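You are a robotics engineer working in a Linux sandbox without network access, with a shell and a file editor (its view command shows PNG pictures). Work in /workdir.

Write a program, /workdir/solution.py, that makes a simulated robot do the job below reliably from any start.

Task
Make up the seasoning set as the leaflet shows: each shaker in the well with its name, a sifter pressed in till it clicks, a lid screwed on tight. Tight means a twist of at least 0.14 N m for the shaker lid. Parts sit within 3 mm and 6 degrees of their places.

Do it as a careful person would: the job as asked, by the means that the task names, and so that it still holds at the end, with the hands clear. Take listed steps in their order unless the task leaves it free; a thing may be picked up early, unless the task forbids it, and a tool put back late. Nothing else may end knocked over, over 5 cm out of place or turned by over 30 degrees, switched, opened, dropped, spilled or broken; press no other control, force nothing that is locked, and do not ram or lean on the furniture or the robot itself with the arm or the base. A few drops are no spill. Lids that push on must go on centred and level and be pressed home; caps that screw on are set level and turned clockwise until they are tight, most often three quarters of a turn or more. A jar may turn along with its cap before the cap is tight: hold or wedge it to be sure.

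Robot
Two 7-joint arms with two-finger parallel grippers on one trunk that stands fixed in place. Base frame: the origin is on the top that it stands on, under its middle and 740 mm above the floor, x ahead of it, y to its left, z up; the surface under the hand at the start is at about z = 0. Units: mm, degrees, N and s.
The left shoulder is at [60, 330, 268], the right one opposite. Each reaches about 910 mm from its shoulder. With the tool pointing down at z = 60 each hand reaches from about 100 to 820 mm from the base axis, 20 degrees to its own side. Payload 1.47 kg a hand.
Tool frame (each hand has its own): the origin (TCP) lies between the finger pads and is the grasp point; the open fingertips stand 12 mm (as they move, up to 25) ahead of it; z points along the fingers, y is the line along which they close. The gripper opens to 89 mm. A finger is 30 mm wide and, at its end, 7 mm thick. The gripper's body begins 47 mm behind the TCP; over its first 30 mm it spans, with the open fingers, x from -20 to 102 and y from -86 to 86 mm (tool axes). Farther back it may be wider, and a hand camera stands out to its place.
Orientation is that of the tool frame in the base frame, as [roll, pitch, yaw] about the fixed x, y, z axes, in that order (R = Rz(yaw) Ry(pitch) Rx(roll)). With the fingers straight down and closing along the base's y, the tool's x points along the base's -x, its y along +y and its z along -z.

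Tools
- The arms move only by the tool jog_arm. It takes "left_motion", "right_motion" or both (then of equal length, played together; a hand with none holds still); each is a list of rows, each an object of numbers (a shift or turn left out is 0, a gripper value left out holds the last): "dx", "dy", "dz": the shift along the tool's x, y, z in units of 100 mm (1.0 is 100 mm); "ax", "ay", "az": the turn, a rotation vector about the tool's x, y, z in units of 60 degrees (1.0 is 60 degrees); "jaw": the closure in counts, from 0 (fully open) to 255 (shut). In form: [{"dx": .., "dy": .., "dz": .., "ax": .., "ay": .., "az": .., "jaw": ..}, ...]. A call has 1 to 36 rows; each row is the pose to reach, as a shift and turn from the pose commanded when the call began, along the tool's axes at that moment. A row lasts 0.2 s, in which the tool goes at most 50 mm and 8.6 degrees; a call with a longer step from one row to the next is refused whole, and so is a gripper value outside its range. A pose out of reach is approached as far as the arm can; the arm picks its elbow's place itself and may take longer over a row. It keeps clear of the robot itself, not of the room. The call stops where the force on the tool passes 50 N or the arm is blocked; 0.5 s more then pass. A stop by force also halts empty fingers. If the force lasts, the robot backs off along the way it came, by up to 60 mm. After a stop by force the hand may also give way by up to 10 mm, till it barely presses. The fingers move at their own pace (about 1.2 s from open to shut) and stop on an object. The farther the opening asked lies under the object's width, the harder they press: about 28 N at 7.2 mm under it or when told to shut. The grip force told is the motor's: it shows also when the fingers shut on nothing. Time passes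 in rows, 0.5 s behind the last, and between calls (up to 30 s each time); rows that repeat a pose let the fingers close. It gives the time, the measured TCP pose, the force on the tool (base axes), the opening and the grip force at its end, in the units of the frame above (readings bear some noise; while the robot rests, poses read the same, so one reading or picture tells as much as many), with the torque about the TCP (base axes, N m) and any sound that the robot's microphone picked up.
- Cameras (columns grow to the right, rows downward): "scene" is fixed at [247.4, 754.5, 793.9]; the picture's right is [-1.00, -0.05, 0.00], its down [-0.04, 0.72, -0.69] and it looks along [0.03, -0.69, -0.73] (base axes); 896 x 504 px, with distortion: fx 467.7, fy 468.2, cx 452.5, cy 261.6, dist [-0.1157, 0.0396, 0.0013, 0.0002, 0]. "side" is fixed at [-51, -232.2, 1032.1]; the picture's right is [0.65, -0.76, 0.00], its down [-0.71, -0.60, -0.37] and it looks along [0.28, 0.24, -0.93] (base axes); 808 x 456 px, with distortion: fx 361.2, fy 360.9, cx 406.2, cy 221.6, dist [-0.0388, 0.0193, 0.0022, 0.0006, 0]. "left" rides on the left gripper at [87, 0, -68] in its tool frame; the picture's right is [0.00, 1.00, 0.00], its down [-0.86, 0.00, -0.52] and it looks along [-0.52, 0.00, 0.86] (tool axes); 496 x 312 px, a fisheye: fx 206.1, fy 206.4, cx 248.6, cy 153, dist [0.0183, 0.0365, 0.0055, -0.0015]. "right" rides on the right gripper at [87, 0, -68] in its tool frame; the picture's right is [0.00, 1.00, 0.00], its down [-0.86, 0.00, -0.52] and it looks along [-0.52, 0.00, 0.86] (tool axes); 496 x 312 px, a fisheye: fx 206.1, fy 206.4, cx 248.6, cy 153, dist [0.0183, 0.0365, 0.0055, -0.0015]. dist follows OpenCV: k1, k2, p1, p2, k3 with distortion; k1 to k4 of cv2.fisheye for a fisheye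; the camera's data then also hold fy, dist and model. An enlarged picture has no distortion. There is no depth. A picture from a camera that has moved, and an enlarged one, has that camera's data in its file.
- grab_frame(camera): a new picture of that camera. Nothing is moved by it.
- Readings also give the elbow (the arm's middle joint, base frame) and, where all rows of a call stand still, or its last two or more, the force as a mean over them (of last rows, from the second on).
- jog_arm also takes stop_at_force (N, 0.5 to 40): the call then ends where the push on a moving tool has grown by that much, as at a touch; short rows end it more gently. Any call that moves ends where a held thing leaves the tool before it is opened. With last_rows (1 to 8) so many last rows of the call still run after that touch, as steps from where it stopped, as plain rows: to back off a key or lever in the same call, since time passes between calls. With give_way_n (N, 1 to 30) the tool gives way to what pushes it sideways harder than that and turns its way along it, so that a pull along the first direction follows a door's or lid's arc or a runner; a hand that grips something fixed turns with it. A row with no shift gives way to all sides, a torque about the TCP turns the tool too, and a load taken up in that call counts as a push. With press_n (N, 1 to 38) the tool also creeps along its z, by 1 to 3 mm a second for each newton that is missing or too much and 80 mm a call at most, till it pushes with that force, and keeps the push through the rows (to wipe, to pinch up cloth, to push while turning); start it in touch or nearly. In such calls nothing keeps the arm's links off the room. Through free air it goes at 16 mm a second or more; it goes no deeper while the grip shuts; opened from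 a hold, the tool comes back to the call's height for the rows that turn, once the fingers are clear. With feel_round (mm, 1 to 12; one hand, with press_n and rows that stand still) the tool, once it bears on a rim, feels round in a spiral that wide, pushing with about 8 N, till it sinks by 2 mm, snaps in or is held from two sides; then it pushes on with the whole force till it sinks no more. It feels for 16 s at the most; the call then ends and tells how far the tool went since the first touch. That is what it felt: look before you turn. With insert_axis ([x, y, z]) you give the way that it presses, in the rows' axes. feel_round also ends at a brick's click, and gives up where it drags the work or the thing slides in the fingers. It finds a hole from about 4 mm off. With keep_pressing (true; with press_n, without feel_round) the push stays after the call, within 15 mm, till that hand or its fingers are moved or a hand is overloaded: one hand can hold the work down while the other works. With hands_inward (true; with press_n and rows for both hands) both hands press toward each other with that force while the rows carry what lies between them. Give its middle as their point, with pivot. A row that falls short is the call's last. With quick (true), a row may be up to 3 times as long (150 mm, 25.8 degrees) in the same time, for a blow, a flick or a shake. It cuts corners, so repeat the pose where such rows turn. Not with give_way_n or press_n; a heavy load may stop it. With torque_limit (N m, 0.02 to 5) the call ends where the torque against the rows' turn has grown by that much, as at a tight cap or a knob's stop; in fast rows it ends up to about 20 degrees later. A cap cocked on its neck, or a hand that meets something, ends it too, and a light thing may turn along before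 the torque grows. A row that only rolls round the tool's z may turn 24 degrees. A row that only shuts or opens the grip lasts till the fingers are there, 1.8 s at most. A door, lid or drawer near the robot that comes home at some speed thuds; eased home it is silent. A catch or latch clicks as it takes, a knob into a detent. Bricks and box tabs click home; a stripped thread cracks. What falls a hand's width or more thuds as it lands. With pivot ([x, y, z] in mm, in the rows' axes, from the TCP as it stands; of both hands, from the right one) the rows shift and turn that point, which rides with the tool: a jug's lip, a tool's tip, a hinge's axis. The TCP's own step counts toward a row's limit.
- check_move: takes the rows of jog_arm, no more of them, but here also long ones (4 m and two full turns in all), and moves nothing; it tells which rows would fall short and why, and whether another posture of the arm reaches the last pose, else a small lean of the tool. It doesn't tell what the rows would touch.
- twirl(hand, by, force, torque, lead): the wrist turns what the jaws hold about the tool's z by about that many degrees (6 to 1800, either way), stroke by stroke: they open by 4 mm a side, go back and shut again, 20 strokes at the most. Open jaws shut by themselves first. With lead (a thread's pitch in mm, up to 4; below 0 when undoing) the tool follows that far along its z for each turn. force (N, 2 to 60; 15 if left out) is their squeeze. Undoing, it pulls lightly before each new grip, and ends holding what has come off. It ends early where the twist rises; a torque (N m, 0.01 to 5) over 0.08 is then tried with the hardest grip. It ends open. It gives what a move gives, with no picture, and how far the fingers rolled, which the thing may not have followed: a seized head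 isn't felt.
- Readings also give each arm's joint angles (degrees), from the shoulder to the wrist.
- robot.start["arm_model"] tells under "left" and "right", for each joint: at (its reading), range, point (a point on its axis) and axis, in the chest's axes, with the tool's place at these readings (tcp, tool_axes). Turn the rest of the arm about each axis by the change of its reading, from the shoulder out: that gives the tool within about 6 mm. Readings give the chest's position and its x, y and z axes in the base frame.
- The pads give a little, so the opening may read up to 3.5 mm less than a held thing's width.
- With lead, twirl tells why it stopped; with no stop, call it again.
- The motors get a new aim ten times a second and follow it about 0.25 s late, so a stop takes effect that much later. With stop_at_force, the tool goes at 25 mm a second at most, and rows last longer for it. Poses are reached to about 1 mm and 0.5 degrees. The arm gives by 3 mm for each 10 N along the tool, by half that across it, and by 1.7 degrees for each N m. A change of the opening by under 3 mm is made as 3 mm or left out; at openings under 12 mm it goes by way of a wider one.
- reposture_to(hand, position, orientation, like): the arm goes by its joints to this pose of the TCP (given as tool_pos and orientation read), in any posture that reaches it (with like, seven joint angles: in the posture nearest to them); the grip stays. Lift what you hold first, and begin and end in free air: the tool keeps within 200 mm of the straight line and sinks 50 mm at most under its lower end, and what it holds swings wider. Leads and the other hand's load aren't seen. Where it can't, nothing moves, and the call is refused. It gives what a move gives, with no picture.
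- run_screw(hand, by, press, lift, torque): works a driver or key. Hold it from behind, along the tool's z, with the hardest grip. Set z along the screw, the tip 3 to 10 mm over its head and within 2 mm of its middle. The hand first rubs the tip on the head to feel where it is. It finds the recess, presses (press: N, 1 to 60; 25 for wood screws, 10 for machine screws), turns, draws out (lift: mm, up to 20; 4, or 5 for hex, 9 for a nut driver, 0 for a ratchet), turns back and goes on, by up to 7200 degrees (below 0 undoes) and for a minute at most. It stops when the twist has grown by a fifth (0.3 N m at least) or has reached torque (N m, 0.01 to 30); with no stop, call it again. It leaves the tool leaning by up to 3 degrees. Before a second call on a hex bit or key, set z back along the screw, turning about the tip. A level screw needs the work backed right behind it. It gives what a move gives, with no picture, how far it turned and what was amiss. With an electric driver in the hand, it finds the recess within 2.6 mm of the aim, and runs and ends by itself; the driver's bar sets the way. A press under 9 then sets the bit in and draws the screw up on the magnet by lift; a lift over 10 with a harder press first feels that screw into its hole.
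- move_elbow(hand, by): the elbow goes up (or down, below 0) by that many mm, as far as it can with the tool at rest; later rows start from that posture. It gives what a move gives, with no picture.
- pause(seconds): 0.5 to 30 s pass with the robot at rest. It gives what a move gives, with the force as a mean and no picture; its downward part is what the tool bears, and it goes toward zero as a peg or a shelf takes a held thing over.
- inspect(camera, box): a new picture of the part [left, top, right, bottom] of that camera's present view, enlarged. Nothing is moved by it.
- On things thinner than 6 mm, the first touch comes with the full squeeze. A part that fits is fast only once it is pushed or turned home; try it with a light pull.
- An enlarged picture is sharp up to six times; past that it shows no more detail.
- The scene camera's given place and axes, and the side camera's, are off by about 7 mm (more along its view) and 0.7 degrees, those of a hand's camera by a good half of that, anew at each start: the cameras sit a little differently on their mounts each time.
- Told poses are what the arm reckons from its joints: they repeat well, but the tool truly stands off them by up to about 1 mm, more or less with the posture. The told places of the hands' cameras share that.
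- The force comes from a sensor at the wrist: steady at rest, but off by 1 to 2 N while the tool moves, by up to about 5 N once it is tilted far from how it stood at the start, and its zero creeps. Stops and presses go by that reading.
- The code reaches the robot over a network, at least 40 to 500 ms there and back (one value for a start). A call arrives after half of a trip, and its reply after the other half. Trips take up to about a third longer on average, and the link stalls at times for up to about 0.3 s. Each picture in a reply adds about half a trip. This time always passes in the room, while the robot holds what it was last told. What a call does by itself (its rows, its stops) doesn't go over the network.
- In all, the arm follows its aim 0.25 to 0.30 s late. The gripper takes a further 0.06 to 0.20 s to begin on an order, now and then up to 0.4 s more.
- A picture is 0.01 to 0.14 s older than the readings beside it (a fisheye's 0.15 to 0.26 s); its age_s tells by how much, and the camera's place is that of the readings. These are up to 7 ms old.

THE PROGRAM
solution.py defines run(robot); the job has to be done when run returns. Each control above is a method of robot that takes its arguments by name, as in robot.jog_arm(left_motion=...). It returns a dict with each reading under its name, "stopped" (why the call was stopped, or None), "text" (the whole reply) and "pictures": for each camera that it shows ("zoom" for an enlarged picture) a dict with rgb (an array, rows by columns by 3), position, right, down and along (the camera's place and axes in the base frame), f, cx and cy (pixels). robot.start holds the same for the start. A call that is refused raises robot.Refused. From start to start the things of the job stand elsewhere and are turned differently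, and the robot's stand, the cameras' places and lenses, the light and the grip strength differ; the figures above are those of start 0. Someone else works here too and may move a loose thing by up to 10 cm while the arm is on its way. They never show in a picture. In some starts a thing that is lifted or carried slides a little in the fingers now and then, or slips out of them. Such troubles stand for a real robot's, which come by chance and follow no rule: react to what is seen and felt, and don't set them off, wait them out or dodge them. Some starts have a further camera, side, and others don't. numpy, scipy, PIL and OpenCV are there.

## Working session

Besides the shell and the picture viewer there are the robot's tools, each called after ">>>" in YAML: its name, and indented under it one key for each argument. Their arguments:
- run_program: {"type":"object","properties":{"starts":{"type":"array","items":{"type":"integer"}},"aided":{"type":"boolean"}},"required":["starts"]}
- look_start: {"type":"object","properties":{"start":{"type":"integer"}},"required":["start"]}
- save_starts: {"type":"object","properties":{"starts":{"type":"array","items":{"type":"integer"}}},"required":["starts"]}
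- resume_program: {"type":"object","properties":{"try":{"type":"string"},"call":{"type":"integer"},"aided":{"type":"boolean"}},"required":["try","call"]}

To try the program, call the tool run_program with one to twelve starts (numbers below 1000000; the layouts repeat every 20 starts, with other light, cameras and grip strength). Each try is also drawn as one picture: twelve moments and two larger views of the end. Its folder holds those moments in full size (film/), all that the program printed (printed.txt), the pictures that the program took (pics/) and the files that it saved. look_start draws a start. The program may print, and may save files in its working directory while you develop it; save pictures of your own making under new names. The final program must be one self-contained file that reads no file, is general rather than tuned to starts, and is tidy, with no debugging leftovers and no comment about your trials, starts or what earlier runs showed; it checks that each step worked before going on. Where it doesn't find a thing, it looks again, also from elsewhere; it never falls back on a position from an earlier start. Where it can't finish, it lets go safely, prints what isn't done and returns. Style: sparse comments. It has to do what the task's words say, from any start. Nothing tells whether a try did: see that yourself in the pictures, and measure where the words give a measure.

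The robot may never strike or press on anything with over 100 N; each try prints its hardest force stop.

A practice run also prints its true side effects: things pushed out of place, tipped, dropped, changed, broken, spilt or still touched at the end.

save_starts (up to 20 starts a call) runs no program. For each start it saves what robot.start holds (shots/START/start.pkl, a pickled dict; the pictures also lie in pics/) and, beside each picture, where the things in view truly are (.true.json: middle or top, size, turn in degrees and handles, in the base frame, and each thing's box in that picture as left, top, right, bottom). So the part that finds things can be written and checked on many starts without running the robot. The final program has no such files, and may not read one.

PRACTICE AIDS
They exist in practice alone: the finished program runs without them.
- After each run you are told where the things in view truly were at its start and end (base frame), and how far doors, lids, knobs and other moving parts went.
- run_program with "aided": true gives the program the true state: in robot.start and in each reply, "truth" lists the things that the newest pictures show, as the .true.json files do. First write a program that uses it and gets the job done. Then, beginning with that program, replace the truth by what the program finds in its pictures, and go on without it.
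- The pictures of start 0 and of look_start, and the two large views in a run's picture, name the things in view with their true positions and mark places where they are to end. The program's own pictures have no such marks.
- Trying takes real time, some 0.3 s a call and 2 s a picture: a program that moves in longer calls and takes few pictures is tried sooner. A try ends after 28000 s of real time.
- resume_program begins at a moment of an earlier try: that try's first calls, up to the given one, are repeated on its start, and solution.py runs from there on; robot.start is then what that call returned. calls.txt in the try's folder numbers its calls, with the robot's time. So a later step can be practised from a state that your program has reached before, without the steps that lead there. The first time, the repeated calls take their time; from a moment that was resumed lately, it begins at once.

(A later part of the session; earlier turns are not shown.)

```bash
cd /workdir/dev; cat p4_find.py p5_plan.py
```

```text
# ---------------------------------------------------------------- finding things

LIKELY = 0.45  # the score from which a part seen from afar is worth a look


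def turns_of(*steps):
    """Turns for pairs of a tilt and the step between the directions to which a thing leans."""
    return np.array([yawed(a) @ rv([0, tilt, 0]) for tilt, step in steps for a in np.arange(0, 360 if tilt else 90, step)])


def floor_under(places, supports):
    """The height of what lies under each place."""
    floor = np.zeros(places.shape[:-1])
    for thing in supports:
        inside = box_distance((places - thing.p[:2]) @ thing.R[:2, :2], thing.half[:2]) < -4
        floor = np.maximum(floor, inside * (thing.p[2] + thing.half[2]))
    return floor


def rest_heights(kind, places, turns, supports):
    """For each turn and place, how high a thing's middle is when it lies there."""
    outlines = Thing(kind, (0, 0, 0)).outline(step=18) @ turns.transpose(0, 2, 1)
    supports = [t for t in supports if t.distance(np.c_[places, np.full(len(places), t.p[2])]).min() < 40]
    return np.array([(floor_under(places[:, None] + points[:, :2], supports) - points[:, 2]).max(1) for points in outlines])


def peaks(borders, views, places, turns, heights, blur, count, apart):
    """The best poses, some way apart, out of all places and turns."""
    heights = np.broadcast_to(heights, (len(turns), len(places)))
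    score = np.stack([agreement(borders, views, np.c_[places, z], np.tile(R, (len(places), 1, 1)), blur)
                      for R, z in zip(turns, heights)], 1)
    best, found = score.max(1), []
    while len(found) < count and best.max() > -np.inf:
        k = best.argmax()
        turn = score[k].argmax()
        found.append((at_height(places[k], heights[turn, k]), turns[turn]))
        best[np.linalg.norm(places - places[k], axis=1) < apart] = -np.inf
    return found


def grid(low, high, step):
    return np.stack(np.meshgrid(*(np.arange(a, b + step / 2, step) for a, b in zip(low, high))), -1).reshape(-1, 2).astype(float)


def find_large(kind, views, low, high):
    """The block, a board or the leaflet, somewhere between two corners."""
    lean = rv([-LEAFLET_LEAN * (kind == 'leaflet'), 0, 0])
    yaws = np.arange(0, 90, 7.5) if 'board' in kind else np.arange(-135, -44, 5)
    turns, height = rz(np.radians(yaws)) @ lean, SIZE[kind][2] / 2 * lean[2, 2]
    borders = BORDERS[kind][::len(BORDERS[kind]) // 40]
    tries = [search(Thing(kind, p, R), views, (8, 8, 0, 0, 0, 3), (12, 8, 6, 4, 3), count=120)
             for p, R in peaks(borders, views, grid(low, high, 14), turns, height, 12, 3, 30)]
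    return fit(max(tries, key=lambda t: t.score), views, (6, 6, 0, 0, 0, 3), (4, 3))


def settle_shaker(shaker, views):
    shaker = search(shaker, views, (4, 4, 4, 9, 9, 9), (5, 4, 3.5, 3, 2.5), BORDERS['shaker'][::2], 150)
    shaker = search(shaker, views, (1.5, 1.5, 1.5, 4, 4, 4), (2.5, 2, 1.5, 1.5), count=120)
    shaker = fit(shaker, views, (2, 2, 2, 4, 4, 4))
    shaker.score += shaker.match
    return shaker


def liveliest(views, places, share):
    """The places around which the pictures look least like plain wood."""
    ball = 20 * unit(lattice((-1, -1, -1), (1, 1, 1), 1)) + np.c_[places, np.full(len(places), 40)][:, None]
    spread = np.array([sample(view.tinted, view.project(ball), 2 * view.scale(ball.mean((0, 1))))[..., 1].std(1) for view in views])
    mean = np.nansum(spread, 0) / (np.isfinite(spread).sum(0) + 0.3)
    return places[mean >= np.quantile(mean, 1 - share)]


def distinct(things, least, apart):
    kept = []
    for thing in sorted(things, key=lambda t: -t.score):
        if thing.score > least and all(np.linalg.norm(thing.p - other.p) > apart for other in kept):
            kept.append(thing)
    return kept


def find_shakers(views, places, count, supports):
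    turns = turns_of((0, 18), (25, 60), (50, 40), (72, 30), (90, 20), (180, 30))
    broad = BORDERS['shaker'][BORDERS['shaker']['room'] > 2][::2]
    places = liveliest(views, places, min(500 / len(places), 1))
    starts = peaks(broad, views, places, turns, rest_heights('shaker', places, turns, supports), 5, count, 16)
    return distinct([settle_shaker(Thing('shaker', p, R), views) for p, R in starts], LIKELY, 40)


def lettering(view, thing, middle, right, up, width, height):
    """The dark print in a field on a thing, cut to its extent; None where the field is not in sight."""
    u, v = np.meshgrid(np.linspace(-0.5, 0.5, 160), np.linspace(0.5, -0.5, 48))
    points = thing.place(middle + u[..., None] * width * np.array(right) + v[..., None] * height * np.array(up))
    if not view.sees(points).all():
        return None
    light = sample(view.tinted, view.project(points), 0.7)[..., 0]
    return cut(cv2.morphologyEx(light, cv2.MORPH_BLACKHAT, np.ones((23, 13))))


def cut(ink):
    ink = np.clip(ink / (np.percentile(ink, 95) + 1e-6), 0, 1)
    rows = np.flatnonzero(np.percentile(ink, 85, 1) > 0.45)
    if len(rows) < 5:
        return np.zeros(64 * 12)
    ink = ink[rows[0]:rows[-1] + 1].astype(np.float32)
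    columns = np.flatnonzero(ink.max(0) > 0.35)
    ink = cv2.resize(ink[:, columns[0]:columns[-1] + 1], (64, 12), interpolation=cv2.INTER_AREA)
    ink = cv2.GaussianBlur(ink, (0, 0), 0.9).ravel()
    return unit(ink - ink.mean())


def written(word):
    letters = [cv2.putText(np.zeros((90, 70), np.uint8), letter, (10, 70), cv2.FONT_HERSHEY_SIMPLEX, 2, 255, 8)
               for letter in word.upper()]
    return cut(np.hstack([np.pad(letter[:, letter.any(0)], ((0, 0), (3, 3))) for letter in letters]))


WORDS = np.array([written(word) for word in SPICES])


def spice_read(likeness):
    """The name that some print is clearly most like, or None."""
    second, first = np.sort(likeness)[-2:]
    return SPICES[likeness.argmax()] if first > max(second + 0.15, 0.4) else None


def read_label(shaker, views):
    """The name on the labels in sight."""
    total, weight = np.zeros(len(SPICES)), 1e-6
    for view, turn in itertools.product(views, rz(np.arange(4) * np.pi / 2)):
        side = shaker.moved(shaker.p, shaker.R @ turn)
        shown = unit(view.position - side.place([21, 0, 4])) @ side.R[:, 0]
        inks = [lettering(view, side, (21.2, y, 4.15 + z), (0, 1, 0), UP, 30.5, 9.5)
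                for y in (0, -1, 1) for z in (0, -1, 1, -2, 2) if shown > 0.25]
        readings = [WORDS @ ink for ink in inks if ink is not None]
        if readings:
            total, weight = total + shown ** 2 * max(readings, key=max), weight + shown ** 2
    return spice_read(total / weight)


def read_wells(block, views):
    """The number of the well for each spice."""
    wells = {}
    for well, x in enumerate(WELL_X):
        inks = [lettering(view, block, (x, -30, 15), (1, 0, 0), (0, 1, 0), 66, 22) for view in views]
        likeness = np.mean([WORDS @ ink for ink in inks if ink is not None] or np.zeros((1, len(SPICES))), 0)
        wells[spice_read(likeness)] = well
    if set(wells) != set(SPICES):
        raise Trouble('the names on the block are not readable')
    return wells


DISC = circle(0, 0, 0, 18.5, GREY, 7, 20)


CAP_TURNS = {'sifter': [turns_of((0, 90), (25, 45), (55, 30)), turns_of((125, 30), (155, 45), (180, 360))],
             'lid': [turns_of((0, 90), (25, 45), (50, 30)), turns_of((90, 15)), turns_of((130, 30), (155, 45), (180, 360))]}


def spun(sifter, views):
    """A sifter, turned so that its holes lie on those in the pictures."""
    R = sifter.R @ rz(np.radians(np.arange(0, 60, 3.0)))
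    return sifter.moved(sifter.p, R[agreement(BORDERS['sifter'], views, np.tile(sifter.p, (len(R), 1)), R, 1.8).argmax()])


def settle_cap(cap, views):
    broad = BORDERS[cap.kind][BORDERS[cap.kind]['room'] >= 2]
    cap = search(cap, views, (2, 2, 3, 8, 8, 8), (3, 2.5, 2, 1.5, 1.2), broad, 150)
    cap = search(spun(cap, views) if cap.kind == 'sifter' else cap, views, (1, 1, 1, 3, 3, 3), (1.8, 1.2, 0.8), count=120)
    cap = fit(cap, views, (3, 3, 3, 8, 8, 8), (1.5, 1))
    cap.score = 2 * cap.score / len(views) + cap.match
    return cap


def right_way_up(lid, views):
    """A lid's two ends have the same outline, but its top is smooth and its inside fluted."""
    shown = [unit(view.position - lid.p) @ lid.R[:, 2] * view.inside(view.project(lid.p)) for view in views]
    view, shown = max(zip(views, shown), key=lambda pair: abs(pair[1]))
    rings = np.multiply.outer((11, 13, 15, 16.5), rz(np.arange(90) * np.pi / 45)[:, :, 0]) + np.sign(shown) * lid.half[2] * UP
    light = sample(view.tinted, view.project(lid.place(rings)), 0.5 * view.scale(lid.p))[..., 0]
    smooth = np.abs(light - (np.roll(light, 2, 1) + np.roll(light, -2, 1)) / 2).mean() < 0.02
    if abs(shown) < 0.3 or smooth == (shown > 0):
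        return lid
    other = lid.moved(lid.p, lid.R @ FLIP)
    other.score = lid.score
    return fit(other, views, (3, 3, 3, 8, 8, 8), (1.5, 1))


def find_cap(views, places, supports, solids, *guesses):
    """The likeliest lid or sifter at one of some places, whichever way up it lies."""
    found = [settle_cap(Thing(guess.kind, guess.p, guess.R), views) for guess in guesses]
    for kind, families in CAP_TURNS.items():
        broad = BORDERS[kind][BORDERS[kind]['room'] >= 2]
        for turns in families:
            starts = peaks(broad, views, places, turns, rest_heights(kind, places, turns, supports), 2.5, 2, 6)
            found += [settle_cap(Thing(kind, p, R), views) for p, R in starts]
    for cap in found:
        cap.score -= max(abs(gap(cap.outline(step=10), supports + solids + [TABLE])) - 4, 0) / 15
    return max(found, key=lambda cap: cap.score)


def find_caps(views, places, count, supports, solids):
    heights, found = floor_under(places, supports) + np.array([[11], [21]]), []
    for top, _ in peaks(DISC, views, places, [np.eye(3)] * 2, heights, 6, count, 25):
        top = search(Thing('lid', top), views, (3, 3, 4, 0, 0, 0), (6, 4, 3), DISC, 100).p
        showing = [view for view in views if view.sees(top + DISC['at'], supports + solids).mean() > 0.6]
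        found += [find_cap(showing, grid(top[:2] - 9, top[:2] + 9, 3), supports, solids)] if showing else []
    return distinct(found, LIKELY, 25)


def laid_flat(thing, views):
    """A thing that nearly stands on one of its ends is made to."""
    if (7 if thing.kind == 'lid' else 4) < thing.tilt < 173:
        return thing
    flat = thing.moved(thing.p, yawed(thing.yaw) @ (FLIP if thing.tilt > 90 else np.eye(3)))
    for floor in (0, BOARD_TOP, SIZE['block'][2]):
        if abs(thing.p[2] - thing.half[2] - floor) < 5:
            flat.p[2] = floor + thing.half[2]
    return fit(flat, views, (2, 2, 0.3, 0, 0, 2), (1.5, 1))


def see_level(thing, view, reach):
    """Fits a thing whose height and tilt are known."""
    borders, holes = CLOSE_BORDERS[thing.kind], thing.kind == 'sifter'
    places = thing.p[:2] + grid((-reach, -reach), (reach, reach), 0.8 if holes else 0.4)
    turns = thing.R @ rz(np.radians(np.arange(0, 60 if holes else 1, 6)))
    starts = peaks(SIFTER_HOLES if holes else borders, [view], places, turns, thing.p[2], 1.2 if holes else 0.5, 4, 1.5)
    return max((fit(thing.moved(*start), [view], (2, 2, 0, 0, 0, 4 * holes), (1, 0.6, 0.5, 0.4), borders=borders) for start in starts),
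               key=lambda t: t.match)


def see_held(held, view, axes):
    """Where a thing sits between the fingers, in which it may have slid or swung; axes are the tool's."""
    borders, spread = CLOSE_BORDERS[held.kind], np.array([3, 1.2, 3, 0.3, 6, 0])
    spin = np.array([0, 0, 0, 0, 0, 3 if held.kind == 'sifter' else 0.3])
    starts = [see_level(held, view, 5)] if held.kind in ROUND else []
    for shift in (0, 4.5, -4.5):
        near = search(held.moved(held.p + shift * axes[:, 0]), [view], spread, (3, 3, 2.5, 2, 1.5), borders[borders['room'] >= 2], 250, axes)
        near = spun(near, [view]) if held.kind == 'sifter' else near
        near = search(near, [view], spread / 3 + spin, (1.8, 1.5, 1, 0.7, 0.5), borders, 200, axes)
        far = near.place([0, 0, near.half[2]]) - near.half[0] * axes[:, 0]
        for turn in rv(np.outer(np.linspace(-6, 6, 9 if held.kind == 'lid' else 3), axes[:, 1])):
            starts.append(near.moved(far + turn @ (near.p - far), turn @ near.R))
    return max((fit(start, [view], 2 * spread + spin + 0.3, (1, 0.6, 0.5, 0.4), borders=borders, axes=axes) for start in starts),
               key=lambda t: t.match)
# ---------------------------------------------------------------- choosing poses

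Grasp = namedtuple('Grasp', 'arm load width opening final')
Rest = namedtuple('Rest', 'released tilt fall')

# Where the pads meet a thing: its width there, height over its middle, offset along the tool's x, depth behind the fingertips.
PLUG_WIDTH = 26.6
STRAIGHT_CONTACT = {'shaker': (42, 10, 0, 12), 'sifter': (34, 3.5, 0, 4), 'lid': (42, 2.5, 0, 7.5)}
OTHER_CONTACTS = {'shaker': [(42, height, 0, depth) for height in (10, 0) for depth in (12, 7)],
                  'sifter': [(34, 3.5, x, 3.3) for x in (0, 8, -8)] + [(PLUG_WIDTH, -2, x, 2) for x in (0, 13.5, -13.5)],
                  'lid': [(42, height, x, 6) for height in (3, -3) for x in (0, 8, -8)]}
ENDWISE_DEPTHS = {'shaker': (12, 7), 'sifter': (), 'lid': (-3,)}
APPROACH, LIFT, STEEPEST = 65.0, 45.0, 61.0
STROKE = 170  # how far the hand swings round as it tightens a lid
ENTRY = {'shaker': 20.0, 'sifter': 7.0, 'lid': 16.0}  # how far over its seat a part first meets what takes it

# The tilts at which a thing can lie, with how far off them and how high it may be let go, and the cost of going on from there.
LEEWAY = {'shaker': {0: 3, 90: 15}, 'sifter': {0: 81, 180: 20}, 'lid': {0: 25, 90: 10, 180: 20}}
FALL = {'shaker': 0.5, 'sifter': 14, 'lid': 3}
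REGRASP = {0: 18, 90: 65, 180: 115}


def post(x, y, radius, low, high):
    return Thing('post', (x, y, (low + high) / 2), size=(2 * radius, 2 * radius, high - low))


def cheapest(options, more):
    """Yields (cost, option) by rising cost; options come with a first cost, and more adds the rest when needed."""
    heap = [(cost, k, False, option) for k, (cost, option) in enumerate(options)]
    heapq.heapify(heap)
    while heap and heap[0][0] < np.inf:
        cost, k, whole, option = heapq.heappop(heap)
        if whole:
            yield cost, option
        else:
            heapq.heappush(heap, (cost + more(*option), k, True, option))


def squeeze(room, least, ample):
    """The cost of passing near something."""
    return np.inf if room < least else 8 * max((ample - room) / (ample - least), 0) ** 2


def holding(thing, load):
    """The tool's pose when it holds a thing that way."""
    R = thing.R @ load.R.T
    return thing.p - R @ load.p, R


def slant(R):
    return np.degrees(np.arccos(np.clip(-R[2, 2], -1, 1)))


def rests(load, width):
    """Ways to let go of a held thing on the table, each with its cost."""
    def lowest(points):
        return (points @ turns[:, 2].T).min(0)

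    pitches = np.arange(-60, 68, 2.5)
    turns = facing(0, pitches)
    bottom = lowest(load.outline(step=7))
    fall = np.maximum(bottom - np.minimum(lowest(HAND_BODY) - 6, lowest(hand_points(width)) - 0.5), 0)
    tilts = np.degrees(np.arccos(np.clip(turns[:, 2] @ load.R[:, 2], -1, 1)))
    for tilt, leeway in LEEWAY[load.kind].items():
        off = np.abs(tilts - tilt)
        cost = np.where((off <= leeway) & (fall <= FALL[load.kind]), off / 3 + fall + (pitches / 30) ** 2, np.inf)
        k = cost.argmin()
        if cost[k] < np.inf:
            height = turns[k, 2] @ load.p - bottom[k] + fall[k]
            yield REGRASP[tilt] + cost[k], Rest(load.moved(height * UP, turns[k] @ load.R), tilt, fall[k])


def toppled(rest):
    """The thing, once it has come to lie."""
    thing = rest.released
    lean = lean_of(thing.R[:, 2])
    lying = thing.moved(thing.p, rv(rest.tilt * unit(lean) - lean) @ thing.R)
    lying.p[2] += thing.outline()[:, 2].min() - rest.fall - lying.outline()[:, 2].min()
    return lying


@functools.cache
def loads(kind):
    """The ways to hold a thing: the cost of what has to follow, its pose in the tool's frame, and its width there."""
    def between_pads(R, width, height, aside, depth):
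        return Thing(kind, (aside, 0, tip_reach(width) - depth) - height * R[:, 2], R), width

    others = [between_pads(ry(np.radians(swing)) @ FLIP, *contact)
              for swing in (*range(-170, 181, 10), -125, 145) for contact in OTHER_CONTACTS[kind]]
    others += [between_pads(rv([roll, 0, 0]), SIZE[kind][2], 0, 0, depth) for roll in (90, -90) for depth in ENDWISE_DEPTHS[kind]]
    found = [(0, *between_pads(FLIP, *STRAIGHT_CONTACT[kind]))]
    for load, width in others:
        flange = Thing('post', load.place([0, 0, 3.5]), load.R, (34, 34, 4))
        cost = min((cost for cost, _ in rests(load, width)), default=np.inf)
        if cost < np.inf and (width != PLUG_WIDTH or gap(hand_points(width), [flange]) > 0.5):
            found.append((cost + 3 + (load.p[2] - tip_reach(width)) / 4 + abs(load.p[0]) / 8, load, width))
    return [(cost, load.moved(load.p, load.R @ yawed(roll)), width)
            for cost, load, width in found for roll in range(0, 360, 15 if kind in ROUND else 90)]


def grasps(thing, around, supports, onward, dislike, limit):
    """Ways to take a thing, the best first; for each arm, around holds its obstacles and onward its cost at the well."""
    def more(arm, load, width, opening, _):
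        p, R = holding(thing, load)
        cost = squeeze(gap(hand_points(width) @ R.T + p, supports), 1.5, 4.5) + squeeze(gap(HAND_BODY @ R.T + p, supports), 4, 12)
        if cost == np.inf:
            return cost
        hand = hand_points(opening) @ R.T
        for point in (p, p - 0.5 * APPROACH * R[:, 2], p - APPROACH * R[:, 2], p + LIFT * UP):
            room = gap(hand + point, around[arm])
            if room < -2:
                return np.inf
            cost += squeeze(room, 2.5, 12) / 2 if room > 2.5 else 150 - 10 * room  # a graze is the last resort
        return cost + arm.chain.strain((p - APPROACH * R[:, 2], R), (p, R), (p + LIFT * UP, R)) + dislike(arm, p, R)

    options = []
    for arm, (cost, load, width) in itertools.product(around, loads(thing.kind)):
        lean, final = slant(thing.R @ load.R.T), not cost and onward[arm] < REGRASP[0]
        first = (onward[arm] if final else cost or REGRASP[0]) + (lean / 25) ** 2
        if lean < STEEPEST and first < limit:
            options += [(first + extra, Grasp(arm, load, width, min(width + play, OPEN), final)) for play, extra in ((20, 0), (9, 3))]
    return cheapest(options, more)


def approaches(arm, load, width, seat, obstacles, dislike):
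    """Ways to bring a held part to its seat, the best first: a pose beside the seat, one over it and one in it."""
    def more(*run):
        (beside, R), _, (home, _) = run
        cost = 3 * squeeze(gap(shape @ R.T + beside, obstacles), 10, 22) + dislike(home, R) / 4
        cost += squeeze(min(gap(HAND_BODY @ R.T + home + rise * UP, obstacles) for rise in (0, LIFT)), 8, 25)
        cost += arm.chain.strain(*run) if cost < np.inf else 0
        if load.kind == 'lid' and cost < np.inf:
            swept = HAND_BODY @ (rz(np.radians(np.arange(0, -STROKE, -15))) @ R).transpose(0, 2, 1) + home
            cost += squeeze(gap(swept.reshape(-1, 3), obstacles), 5, 20)
            cost += max(arm.chain.roll(arm.chain.easiest(home, R)) - 15, 0) / 4
        return cost

    shape, options = np.vstack([hand_points(width), load.outline()]), []
    step, rises = (15, [25]) if load.kind in ROUND else (90, [25, 75])
    for turn, rise in itertools.product(range(0, 360, step), rises):
        p, R = holding(seat.moved(seat.p, yawed(turn) @ seat.R), load)
        over = p + (ENTRY[load.kind] + rise) * UP
        options.append((6 * (R[:, 0] @ seat.R[:, 0]) ** 2 + rise / 25, ((over - 50 * R[:, 0], R), (over, R), (p + 6 * UP, R))))
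    return cheapest(options, more)


def viewpoints(arm, target, distance, obstacles, wish):
    """Poses from which the hand's camera looks at a thing; wish rates a heading."""
    def more(p, R):
        cost = arm.chain.strain((p, R))
        if cost < np.inf:
            hidden = np.any([t.hides(points, p + R @ CAMERA_AT) for t in obstacles if t.kind != 'post'], 0)
            cost += squeeze(gap(hand @ R.T + p, obstacles), CLEARANCE + 2, 35) + 20 * hidden.mean()
        return cost

    hand, points, options = hand_points(max(arm.width, AJAR)), target.outline(step=25), []
    points = points[points[:, 2] >= target.p[2]]
    for heading, pitch, further in itertools.product(range(-180, 180, 15), (0, -20, 20), (0, 50, 110)):
        R = facing(heading, pitch)
        p = target.p - R @ (CAMERA_AT + (distance + further) * CAMERA_AXES[2])
        edge_on = (1 - abs(target.R[:, 2] @ R @ CAMERA_AXES[2])) * (target.kind in ROUND)
        options.append((wish(heading) + abs(pitch) / 5 + further / 20 + 20 * edge_on ** 2, (p, R)))
    return cheapest(options, more)


def resting_places(arm, taker, boards, obstacles):
    """Where and how the held thing can be put down for an arm to take it again: upright if the grip allows it."""
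    def more(thing, *_):
        p, R = holding(thing, arm.load)
        ends = (p + LIFT * UP, p, p - APPROACH * R[:, 2])
        cost = squeeze(gap(HAND_BODY @ R.T + p, [TABLE, *boards]), 5, 14)
        cost += sum(squeeze(gap(hand @ R.T + point, obstacles), 12, 30) for point in ends)
        return cost if cost == np.inf else cost + arm.chain.strain(*[(point, R) for point in ends])

    hand, spots = hand_points(arm.width + 11), grid((170, -330), (440, 560), 15)
    edge = np.min([box_distance(((spots - b.p[:2]) @ b.R[:2, :2]), b.half[:2]) for b in boards] + [np.full(len(spots), 99)], 0)
    spots = np.c_[spots, floor_under(spots, boards)]
    room = np.min([t.distance(spots + 20 * UP) for t in obstacles], 0)
    cost = np.linalg.norm(spots[:, :2] - arm.p[:2], axis=1) / 80 + (np.clip(90 - room, 0, None) / 15) ** 2
    for each in {arm, taker}:
        cost += np.clip(np.abs(np.linalg.norm((spots - each.chain.shoulder)[:, :2], axis=1) - 430) - 130, 0, None) / 8
    options = []
    for first, (thing, tilt, fall) in rests(arm.load, arm.width):
        reach = np.abs(thing.outline()[:, :2]).max() + 14 + fall
        fits = np.flatnonzero((np.abs(edge) > reach) & (room > reach + 10))
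        ranks = np.unique((len(fits) * np.linspace(0, 0.95, 50) ** 3).astype(int))[:len(fits)]
        options += [(first + cost[k], Rest(thing.moved(spots[k] + thing.p, yawed(yaw) @ thing.R), tilt, fall))
                    for k in fits[np.argsort(cost[fits])[ranks]] for yaw in range(0, 360, 30)]
    return cheapest(options, more)
```

```bash
cd /workdir/dev; sed -n 1,330p p6_job.py
```

```text
# ---------------------------------------------------------------- the job

KINDS = ('shaker', 'sifter', 'lid')
SEAT = {'shaker': NECK_TOP - 36, 'sifter': SIFTER_TOP - 5.5, 'lid': LID_TOP - 10}  # heights of the middle, when home
PROUD = {'shaker': 3.5, 'sifter': 4.0, 'lid': 10.0}  # how far over its seat it may stand when it is let go
REST = {'left': ((330, 560, 300), 30), 'right': ((440, -300, 300), 20)}

# The survey: the camera's place and heading, with the hand high over everything.
STATIONS = {'left': ((300, -30, -90), (460, 130, 0), (330, 130, 0), (300, 230, -90), (460, 430, 0), (300, 620, 90)),
            'right': ((300, -380, -90), (480, -200, 0), (330, -130, 0), (280, 50, 90))}
HALVES = ((90, 0, 270, 200), (226, 0, 406, 200))
SURVEY_HEIGHT = 295.0
AREAS = {'left': ((90, 110), (540, 680)), 'right': ((0, -440), (520, 170)), 'all': ((0, -440), (580, 700))}
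POLE = [post(0, 0, 56, 0, 110), post(0, 0, 30, 110, 1000)]
ROOM = [Thing('wall', (300, -590, 500), size=(2000, 200, 1000)), Thing('corner', (620, -507, 130), yawed(45), (340, 300, 260))]
FAULTS = (Trouble, ArithmeticError, LookupError, ValueError)


def toward(wanted, latitude=8):
    return lambda heading: abs(wrap(heading - wanted)) / latitude


class Job:
    def __init__(self, robot):
        readings = dict(robot.start)
        self.left, self.right = self.arms = [Arm(robot, side, readings) for side in ('left', 'right')]
        self.fixtures = POLE + ROOM + [post(*arm.chain.shoulder[:2], 66, 0, 340) for arm in self.arms]
        self.unseen = [Thing('unseen', (650, 150, 135), size=(560, 1400, 270)), Thing('unseen', (300, 150, 50), size=(700, 1400, 100))]
        self.block, self.boards, self.wells = None, [], {}
        self.stacks = {spice: [] for spice in SPICES}
        self.loose, self.doubts = [], []  # parts that lie about, and what may be such a part
        self.lost, self.swept, self.blanks = None, False, []
        self.active = self.left
        self.failures = []  # the tool's poses at which something came to nothing
        self.snags = {spice: [] for spice in SPICES}  # the arm of each failed try at a well
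        self.setbacks = 0

    # ---- what is where

    def other(self, arm):
        return self.left if arm is self.right else self.right

    def seat(self, spice, kind):
        return Thing(kind, self.block.place([WELL_X[self.wells[spice]], WELL_Y, SEAT[kind] - self.block.half[2]]), self.block.R)

    def placed(self):
        return [self.seat(spice, kind) for spice, stack in self.stacks.items() for kind in stack]

    def obstacles(self, arm, but=None):
        other = self.other(arm)
        things = self.fixtures + self.unseen + self.loose
        things += [Thing('post', other.chain.shoulder, rv([90, 0, 0]), (120, 120, 250)), post(*REST[other.side][0][:2], 110, 270, 700)]
        things += [] if self.block is None else [self.block, *self.placed()]
        return [t for t in things if t is not but]

    def unknown(self, things):
        """Leaves out the things in whose place something is known to be."""
        known = self.obstacles(self.left)
        return [thing for thing in things if all(t.distance(thing.p) > (8 if t in self.loose else 0) for t in known)]

    def lose(self, place, *likely):
        self.lost, self.doubts = place, list(likely)

    def waiting(self, kind):
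        """The spices that are ready for a part of this kind."""
        return [spice for spice, stack in self.stacks.items() if len(stack) == KINDS.index(kind)]

    # ---- moving and looking

    def park(self, arm):
        place, heading = REST[arm.side]
        if np.linalg.norm(arm.p - place) > 10:
            arm.travel(place, facing(heading), self.obstacles(arm) + self.boards + [TABLE], square=True)

    def go(self, arm, p, R, onward=()):
        self.park(self.other(arm))
        self.active = arm
        arm.travel(p, R, self.obstacles(arm) + self.boards + [TABLE], onward)

    def first_reached(self, options, reach):
        """Goes to the first of some options that the arm gets to; neighbours are alike, so ever more are left out."""
        reason = 'there is no pose for it'
        for k, (_, option) in zip(range(56), options):
            try:
                if k in (0, 1, 2, 3, 5, 8, 13, 21, 34, 55):
                    reach(*option)
                    return option
            except Shifted:
                raise
            except Trouble as trouble:
                reason = trouble
        raise Trouble(reason)

    def look(self, arm, target, distance, margin, wish):
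        options = viewpoints(arm, target, distance, self.obstacles(arm, target) + [TABLE], wish)
        self.first_reached(options, lambda p, R: self.go(arm, p, R))
        if arm.load is None and arm.width < AJAR - 12:
            arm.grip(AJAR)
        return arm.picture(target.outline(margin))

    def look_round(self, arm, target, distance, margin):
        """Two pictures of a thing from different sides; after a setback they are taken from new ones."""
        outward = bearing(target.p - arm.chain.shoulder) + (-45, 45, 0, -90, 90)[self.setbacks % 5]
        first = self.look(arm, target, distance, margin, toward(outward, 20))
        before = heading_and_lean(arm.R)[0]
        return [first, self.look(arm, target, distance, margin, lambda h: abs(abs(wrap(h - before)) - 90) / 8)]

    def sweep(self, arm):
        views, shift = [], yawed(137 * self.setbacks)[:, 0] * 30 * bool(self.setbacks)
        for x, y, heading in STATIONS[arm.side]:
            R = facing(heading)
            try:
                self.go(arm, at_height((x, y, 0) + shift - R @ CAMERA_AT, SURVEY_HEIGHT), R)
                views += [arm.zoom(box) for box in HALVES]
            except Trouble as trouble:
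                print('left out a viewpoint:', trouble)
        return views

    def study_block(self, arm):
        """Learns how the hand's camera sits, from pictures of the block."""
        views = [self.look(arm, self.block, 345, 16, toward(heading))
                 for heading in ((90, 0, -90) if arm is self.left else (0, 90, 150))]
        heading = -110 if arm is self.left else 110
        for x in (-85, 85):
            end = Thing('end', self.block.place([x, 0, 15]), self.block.R, (130, 100, 2))
            views.append(self.look(arm, end, 235, 16, toward(heading)))
            heading = heading_and_lean(arm.R)[0]
        self.block = calibrate(arm, views, self.block)
        if self.block.match < 0.5:
            raise Trouble('the block is not seen clearly')
        return views

    def find_layout(self):
        """Finds the block and learns how the cameras sit; gives the pictures of each arm's side."""
        left = self.sweep(self.left)
        self.block = find_large('block', left, (130, -50), (450, 320))
        views = self.study_block(self.left)
        self.wells = read_wells(self.block, views)
        right = self.sweep(self.right)
        self.study_block(self.right)
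        return left, right

    def survey(self):
        left, right = self.find_layout()
        leaflet = find_large('leaflet', left, (380, -100), (720, 420))
        if leaflet.match < 0.15:
            raise Trouble('the leaflet is not found')
        behind = yawed(leaflet.yaw)
        self.unseen = [leaflet, Thing('wall', leaflet.p + behind @ (0, 200, 0), behind, (2000, 200, 2000))]
        boards = [find_large('shaker board', left, (130, 230), (470, 620)), find_large('lid board', right, (130, -370), (470, 0))]
        self.boards = [board for board in boards if board.match > 0.2]
        found = self.detect('shaker', left, AREAS['left'], 10) + self.detect('lid', right, AREAS['right'], 14)
        for kind in KINDS:
            self.loose += [t for t in found if t.kind == kind][:len(SPICES)]

    def detect(self, kind, views, area, count):
        """Shakers, or caps of both kinds, that are not yet known of; the likeliest first."""
        supports, solids = self.boards + [self.block], self.fixtures + self.placed() + self.loose
        places = grid(*area, 8 if kind == 'shaker' else 6)
        spots = np.c_[places, floor_under(places, supports) + 10]
        places = places[np.min([t.distance(spots) for t in self.obstacles(self.left)], 0) > 6]
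        found = find_shakers(views, places, count, supports) if kind == 'shaker' else find_caps(views, places, count, supports, solids)
        for thing in found:
            thing.score -= 0.2 * sum(np.linalg.norm(thing.p - blank) < 25 for blank in self.blanks)
        return self.unknown(sorted(found, key=lambda thing: -thing.score))

    def best_placed(self, target, distance):
        """The arm that can look at a thing most freely."""
        def cost(arm):
            options = viewpoints(arm, target, distance, self.obstacles(arm, target) + [TABLE], lambda heading: 0)
            return next(itertools.islice(options, 15, None), (np.inf,))[0] + (arm is not self.active)

        return min(self.arms, key=cost)

    def seek(self, kind):
        """Looks for a part round the place where it was lost, or else everywhere."""
        around, self.lost = self.lost, None
        self.swept = around is None
        if around is not None:
            area = Thing('area', at_height(around, 20), size=(260, 260, 2))
            views = self.look_round(self.best_placed(area, 340), area, 340, 20)
            self.doubts = self.detect(kind, views, (area.p[:2] - 175, area.p[:2] + 175), 14)[:3]
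        else:
            views = self.sweep(self.left) + self.sweep(self.right)
            self.doubts = self.detect(kind, views, AREAS['all'], 30)[:4] + [self.on_seat(spice, kind) for spice in self.waiting(kind)]

    def examine(self, arm, part):
        """Finds a part's pose exactly, and reads a shaker's name."""
        self.doubts = [t for t in self.doubts if t is not part]
        views = self.look_round(arm or self.best_placed(part, 215), part, 215, 20)
        if part in self.loose:
            self.loose.remove(part)
            self.lose(part.p)
        supports, solids = self.boards + [self.block], self.placed() + self.loose
        if part.name == 'seat':
            supports, solids = [post(*part.p[:2], 60, -10, part.p[2] - part.half[2])], []
        if part.kind == 'shaker':
            found = find_shakers(views, grid(part.p[:2] - 16, part.p[:2] + 16, 8), 3, supports)
            found = distinct(found + [settle_shaker(Thing('shaker', part.p, part.R), views)], 0.55, 40)
        elif part.name == 'seat' and (level := see_level(part, views[0], 6)).match > 0.6:
            found = [Thing(part.kind, level.p, level.R)]
        else:
            found = [find_cap(views, grid(part.p[:2] - 18, part.p[:2] + 18, 3), supports, solids + self.fixtures, part)]
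            found = [right_way_up(t, views) if t.kind == 'lid' else t for t in found if t.score > 0.7]
        found = [fit(t, views, (2, 2, 2, 4, 4, 4), (1.5, 1), solids) for t in found[:1]]
        if not found or found[0].match < 0.4 or any(t.distance(found[0].p) < 0 for t in self.placed() if t.kind == found[0].kind):
            self.blanks.append(part.p)
            raise Trouble(f'the {part.kind} is not where it was thought to be')
        thing = laid_flat(found[0], views)
        self.loose = [t for t in self.loose if t.distance(thing.p) > 0] + [thing]
        if thing.kind == 'shaker':
            spice = read_label(thing, views)
            if spice not in self.waiting('shaker'):
                self.failures.append((part.p, np.eye(3)))
                raise Trouble('a shaker\'s label is not readable')
            thing.name = spice
        return thing

    # ---- taking and putting down

    def destination(self, thing):
        if thing.name in SPICES:
            return thing.name
        return min(self.waiting(thing.kind), key=lambda spice: len(self.snags[spice]) // TRIES)

    def disfavour(self, p, R):
        return sum((4 + 8 * (np.linalg.norm(rotvec(R.T @ tried)) < 25)) * (np.linalg.norm(p - place) < 30)
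                   for place, tried in self.failures)

    def onward(self, thing):
        """How much worse than the other each arm would do at putting a part in its place."""
        def cost(arm):
            options = approaches(arm, load, width, self.seat(spice, thing.kind), self.obstacles(arm, thing), self.disfavour)
            return next(options, (999,))[0] + 3 * self.snags[spice].count(arm)

        spice, (_, load, width) = self.destination(thing), loads(thing.kind)[0]
        costs = {arm: cost(arm) for arm in self.arms}
        return {arm: costs[arm] - min(costs.values()) for arm in self.arms}

    def grasps(self, thing, onward, limit=np.inf):
        return grasps(thing, {arm: self.obstacles(arm, thing) for arm in self.arms}, self.boards + [TABLE], onward,
                      lambda arm, p, R: 1.5 * (arm is not self.active) + self.disfavour(p, R), limit)

    def fetch(self, kind, part, arm=None):
        """Has a close look at a part and takes it."""
        def reach(arm, load, width, opening, _):
            p, R = holding(part, load)
            self.go(arm, p - APPROACH * R[:, 2], R, [(p, R), (p + LIFT * UP, R)])
            arm.grip(opening)

        part = self.examine(arm, part)
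        if part.kind != kind:
            raise Trouble(f'what might have been a {kind} is a {part.kind}')
        grasp = self.first_reached(self.grasps(part, self.onward(part)), reach)
        arm = grasp.arm
        view = arm.picture(part.outline(10))
        seen = search(part, [view], (1.5, 1.5, 0, 0, 0, 0), (3, 2, 1.5), count=100)
        self.loose.remove(part)
        seen = fit(seen, [view], (2, 2, 0.3, 0, 0, 0), (1.5, 1), self.loose)
        self.lose(part.p, part)
        if seen.match < (0.4 if kind in ROUND else 0.3):
            self.failures.append(holding(part, grasp.load))
            raise Trouble(f'the {part.name} has been moved')
        for spice in self.waiting('sifter') * (kind == 'sifter'):
            if np.abs(seen.p - self.seat(spice, kind).p).max() < 4:
                arm.heard = ''
                return self.press_sifter(arm, spice, self.seat(spice, kind).moved(at_height(seen.p, SEAT[kind])), True)
        self.take(seen, grasp)
        self.lose(None)
        arm.glide(arm.p + LIFT * UP)

    def take(self, part, grasp):
        arm, (p, R) = grasp.arm, holding(part, grasp.load)
        touched = arm.feel(p - 6 * R[:, 2], 6, 5) or arm.settle(p - 5 * R[:, 2], R, 0.8) or arm.feel(p, 4)
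        if np.linalg.norm(arm.p - p) < 4.5:
            if touched:
                arm.glide(arm.p - 2.5 * R[:, 2])
            arm.grip(0)
            if -4 < arm.width - grasp.width < (2.5 if grasp.final else 9):
                arm.load = part.moved((part.p - arm.p) @ arm.R * (1, 0, 1), grasp.load.R)
                arm.gripped, arm.faults = arm.width, 0 if grasp.final else TRIES
                return
            arm.grip(grasp.opening)
        self.failures.append((p, R))
        arm.glide(p - APPROACH * R[:, 2])
        raise Trouble(f'the fingers did not get round the {part.name}')

    def put_down(self, arm):
        """Sets the held part on a free place, from where it can be taken in a better way."""
        def promising(rest):
            return next(self.grasps(toppled(rest), onward, REGRASP[rest.tilt]), (np.inf,))[0] < REGRASP[rest.tilt]

        def reach(thing, *_):
            p, R = holding(thing, arm.load)
            self.go(arm, p + LIFT * UP, R, [(p, R), (p - APPROACH * R[:, 2], R)])

        arm.faults += 1
        onward = self.onward(arm.load)
        taker = arm if onward[arm] < REGRASP[0] / 2 else self.other(arm)
        choice, anywhere = itertools.tee(resting_places(arm, taker, self.boards, self.obstacles(arm)))
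        choice = (place for place in itertools.islice(choice, 80) if promising(place[1]))
        rest = self.first_reached(itertools.chain(choice, anywhere), reach)
        p, R = holding(rest.released, arm.load)
        if not arm.feel(p + 8 * UP, 4, 5):
            arm.feel(p - 12 * UP * (rest.fall == 0), 2.5, 1.5)
        rest.released.p[:2] = arm.held.p[:2]
        arm.release()
        self.loose.append(toppled(rest))
        arm.glide(arm.p - APPROACH * R[:, 2])

    def let_go(self, arm):
        """Lowers the held part till it touches something, and leaves it there."""
        arm.feel(at_height(arm.p, 20), 3, 5)
        self.loose.append(arm.held)
        self.failures.append((arm.p, arm.R))
        arm.release()
        arm.glide(arm.p - APPROACH * arm.R[:, 2])

    # ---- fitting the parts

    def gauge_load(self, arm):
        """Sees how the held part sits in the fingers."""
        held = see_held(arm.held, arm.picture(arm.held.outline(8)), arm.R)
        if held.match > 0.4:
            arm.load = held.moved((held.p - arm.p) @ arm.R, arm.R.T @ held.R)
        if held.match < 0.4 or slant(arm.load.R) > (12 if held.kind == 'shaker' else 7):
            arm.faults = TRIES
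            raise Trouble(f'the {held.name} does not sit well in the fingers')

    def gauge_seat(self, arm, spice, kind):
```

```bash
cd /workdir/dev; sed -n '331,$p' p6_job.py
```

```text
        """Sees where a part has to go."""
        seat = self.seat(spice, kind)
        if kind == 'shaker':
            view = arm.picture(seat.place(lattice((-100, -62, -16), (100, 38, -16), 50)))
            seen = search(self.block, [view], (2, 2, 0, 0, 0, 1), (5, 4, 3, 2), count=100)
            seen = fit(seen, [view], (3, 3, 1.5, 0.3, 0.3, 2), (2, 1.2, 0.8), [arm.held] + self.placed())
            seat = Thing(kind, seen.place([WELL_X[self.wells[spice]], WELL_Y, 15]) + UP * (SEAT[kind] - 30), yawed(seen.yaw))
        else:
            mark = Thing('neck', at_height(seat.p, NECK_TOP)) if kind == 'sifter' else self.seat(spice, 'sifter')
            seen = see_level(mark, arm.picture(mark.outline(12)), 8)
            seat.p += seen.p - mark.p
        if seen.match < 0.4:
            self.find_block(arm)
            raise Trouble(f'the place for the {spice} {kind} was not where it had been')
        seat.p[2] = SEAT[kind]
        if kind == 'shaker':
            self.block = self.block.moved(at_height(seen.p, self.block.p[2]), yawed(seen.yaw))
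        return seat

    def find_block(self, arm):
        area = Thing('area', self.block.p + 90 * UP, self.block.R, (400, 250, 2))
        views = self.look_round(arm, area, 330, 0)
        block = find_large('block', views, self.block.p[:2] - 120, self.block.p[:2] + 120)
        if block.match > 0.3:
            self.block = block

    def insert(self, arm):
        """Lowers the held part into its well, or into or over its shaker's neck, and lets go of it."""
        kind, spice = arm.load.kind, self.destination(arm.load)
        arm.faults += 1
        self.snags[spice].append(arm)
        options = approaches(arm, arm.load, arm.width, self.seat(spice, kind), self.obstacles(arm), self.disfavour)
        self.first_reached(options, lambda beside, *onward: self.go(arm, *beside, onward))
        self.gauge_load(arm)
        seat, held = self.gauge_seat(arm, spice, kind), arm.held
        level = rv(-lean_of(held.R[:, 2])) @ held.R
        seat.R = level if kind in ROUND else yawed(held.yaw + wrap(seat.yaw - held.yaw, 90))
        p, R = holding(seat, arm.load)
        p += 1.2 * yawed(137 * self.setbacks)[:, 0] * (arm.faults > 2)
        entry = p + ENTRY[kind] * UP
        arm.glide(at_height(entry, arm.p[2]), R)
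        arm.feel(entry + 3 * UP, 4, 4)
        arm.settle(entry + 3 * UP, R)
        arm.heard = ''
        arm.feel(p - 3 * UP, 3.5, 1.5)
        if arm.p[2] - p[2] > (2.5 if kind == 'sifter' else PROUD[kind]):
            arm.jog([{}] * 6, press_n=6)
            if kind == 'shaker' and PROUD[kind] < arm.p[2] - p[2] < ENTRY[kind] - 5:
                arm.feel(at_height(arm.p, p[2] - 3), 3.5, 1.5)
        if arm.p[2] - p[2] > PROUD[kind]:
            self.failures.append((p, R))
            arm.glide(entry + 20 * UP)
            raise Trouble(f'the {held.name} did not go in')
        self.lose(seat.p, self.on_seat(spice, kind))
        arm.release()
        if kind == 'shaker':
            self.done(spice, kind)
            arm.glide(arm.p + APPROACH * UP)
        elif kind == 'sifter':
            self.press_sifter(arm, spice, seat, False)
        else:
            self.screw_lid(arm, spice)

    def on_seat(self, spice, kind):
        """A part as it would lie loosely in its place."""
        seat = self.seat(spice, kind)
        return Thing(kind, seat.p + UP * PROUD[kind] / 2, seat.R, name='seat')

    def done(self, spice, kind):
        self.stacks[spice].append(kind)
        self.snags[spice].clear()
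        self.lose(None)

    def press_sifter(self, arm, spice, seat, seen):
        """Presses till the click. One that is seen in its neck and takes the hardest push in silence was home before."""
        top = seat.p + UP * (seat.half[2] + tip_reach(0))
        R = facing(heading_and_lean(arm.R)[0])
        arm.glide(top + 14 * UP, R)
        arm.grip(0)
        arm.settle(top + 8 * UP, R)
        arm.feel(top - 2 * UP, 4, 1.5)
        for force in (18, 26, 34):
            if not re.search('snap|click', arm.heard):
                arm.jog([{}] * 5, press_n=force)
        home = seen or re.search('snap|click', arm.heard)
        if home:
            self.done(spice, 'sifter')
        arm.glide(top + 30 * UP, R)
        arm.grip(AJAR)
        if not home:
            raise Trouble(f'the {spice} sifter did not click')

    def screw_lid(self, arm, spice):
        """Turns the lid tight. One that binds early or never does is taken off again."""
        rolled = 0.0
        for _ in range(2):
            text = arm.call('twirl', hand=arm.side, by=720, force=20, torque=LID_TORQUE, lead=THREAD_PITCH)['text']
            rolled += sum(map(float, re.findall(r'fingers rolled: (-?[\d.]+)', text)))
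            tight = 'rose to the torque' in text
            if tight:
                break
        if tight and rolled > 270:
            self.done(spice, 'lid')
        else:
            arm.call('twirl', hand=arm.side, by=-900, force=30, torque=3 * LID_TORQUE, lead=-THREAD_PITCH)
            arm.grip(AJAR)
        arm.glide(arm.p + 45 * UP)
        if spice in self.waiting('lid'):
            raise Trouble(f'the {spice} lid did not come tight')

    # ---- the whole

    def advance(self, kind):
        """Does the next piece of work on the parts of one kind."""
        arm = next((arm for arm in self.arms if arm.load is not None), None)
        parts = [t for t in self.loose if t.kind == kind]
        missing = len(parts) < len(self.waiting(kind))
        doubts = [t for t in self.doubts if (t.kind in ROUND) == (kind in ROUND)]
        if arm:
            (self.insert if arm.faults < TRIES else self.put_down if arm.faults < 2 * TRIES else self.let_go)(arm)
        elif missing and doubts:
            self.fetch(kind, max(doubts, key=lambda t: t.score + 0.3 * (t.kind == kind)))
        elif missing and (self.lost is not None or not self.swept or not parts):
            self.seek(kind)
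        else:
            plans = [(*next(self.grasps(t, self.onward(t)), (np.inf, None)), t) for t in parts]
            _, grasp, part = min(plans, key=lambda plan: plan[0])
            self.fetch(kind, part, grasp.arm if grasp and grasp.final else None)

    def attempt(self, step, *arguments):
        """Runs a step, takes note of what went wrong in it, and tells whether it worked."""
        try:
            step(*arguments)
            return True
        except FAULTS as trouble:
            print(trouble)
            self.setbacks += 1
            if isinstance(trouble, Slipped):
                part = trouble.part
                seats = [self.on_seat(spice, part.kind) for spice in self.waiting(part.kind)]
                self.lose(part.p, *[t for t in seats if np.linalg.norm((t.p - part.p)[:2]) < 20])
            return False

    def make_up(self):
        if not any(self.attempt(self.survey) for _ in range(3)):
            return
        for kind in KINDS:
            tries = 0
            while self.waiting(kind) and tries < 40:
                before = len(self.waiting(kind))
                self.attempt(self.advance, kind)
                tries = tries + 1 if len(self.waiting(kind)) == before else 0

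    def finish(self):
        for arm in self.arms:
            for step in (self.put_down, self.let_go):
                if arm.load is not None:
                    self.attempt(step, arm)
            self.attempt(self.park, arm)
        for spice, stack in self.stacks.items():
            for kind in KINDS[len(stack):]:
                print(f'not done: the {spice} {kind}')


def run(robot):
    job = Job(robot)
    job.make_up()
    job.finish()
```

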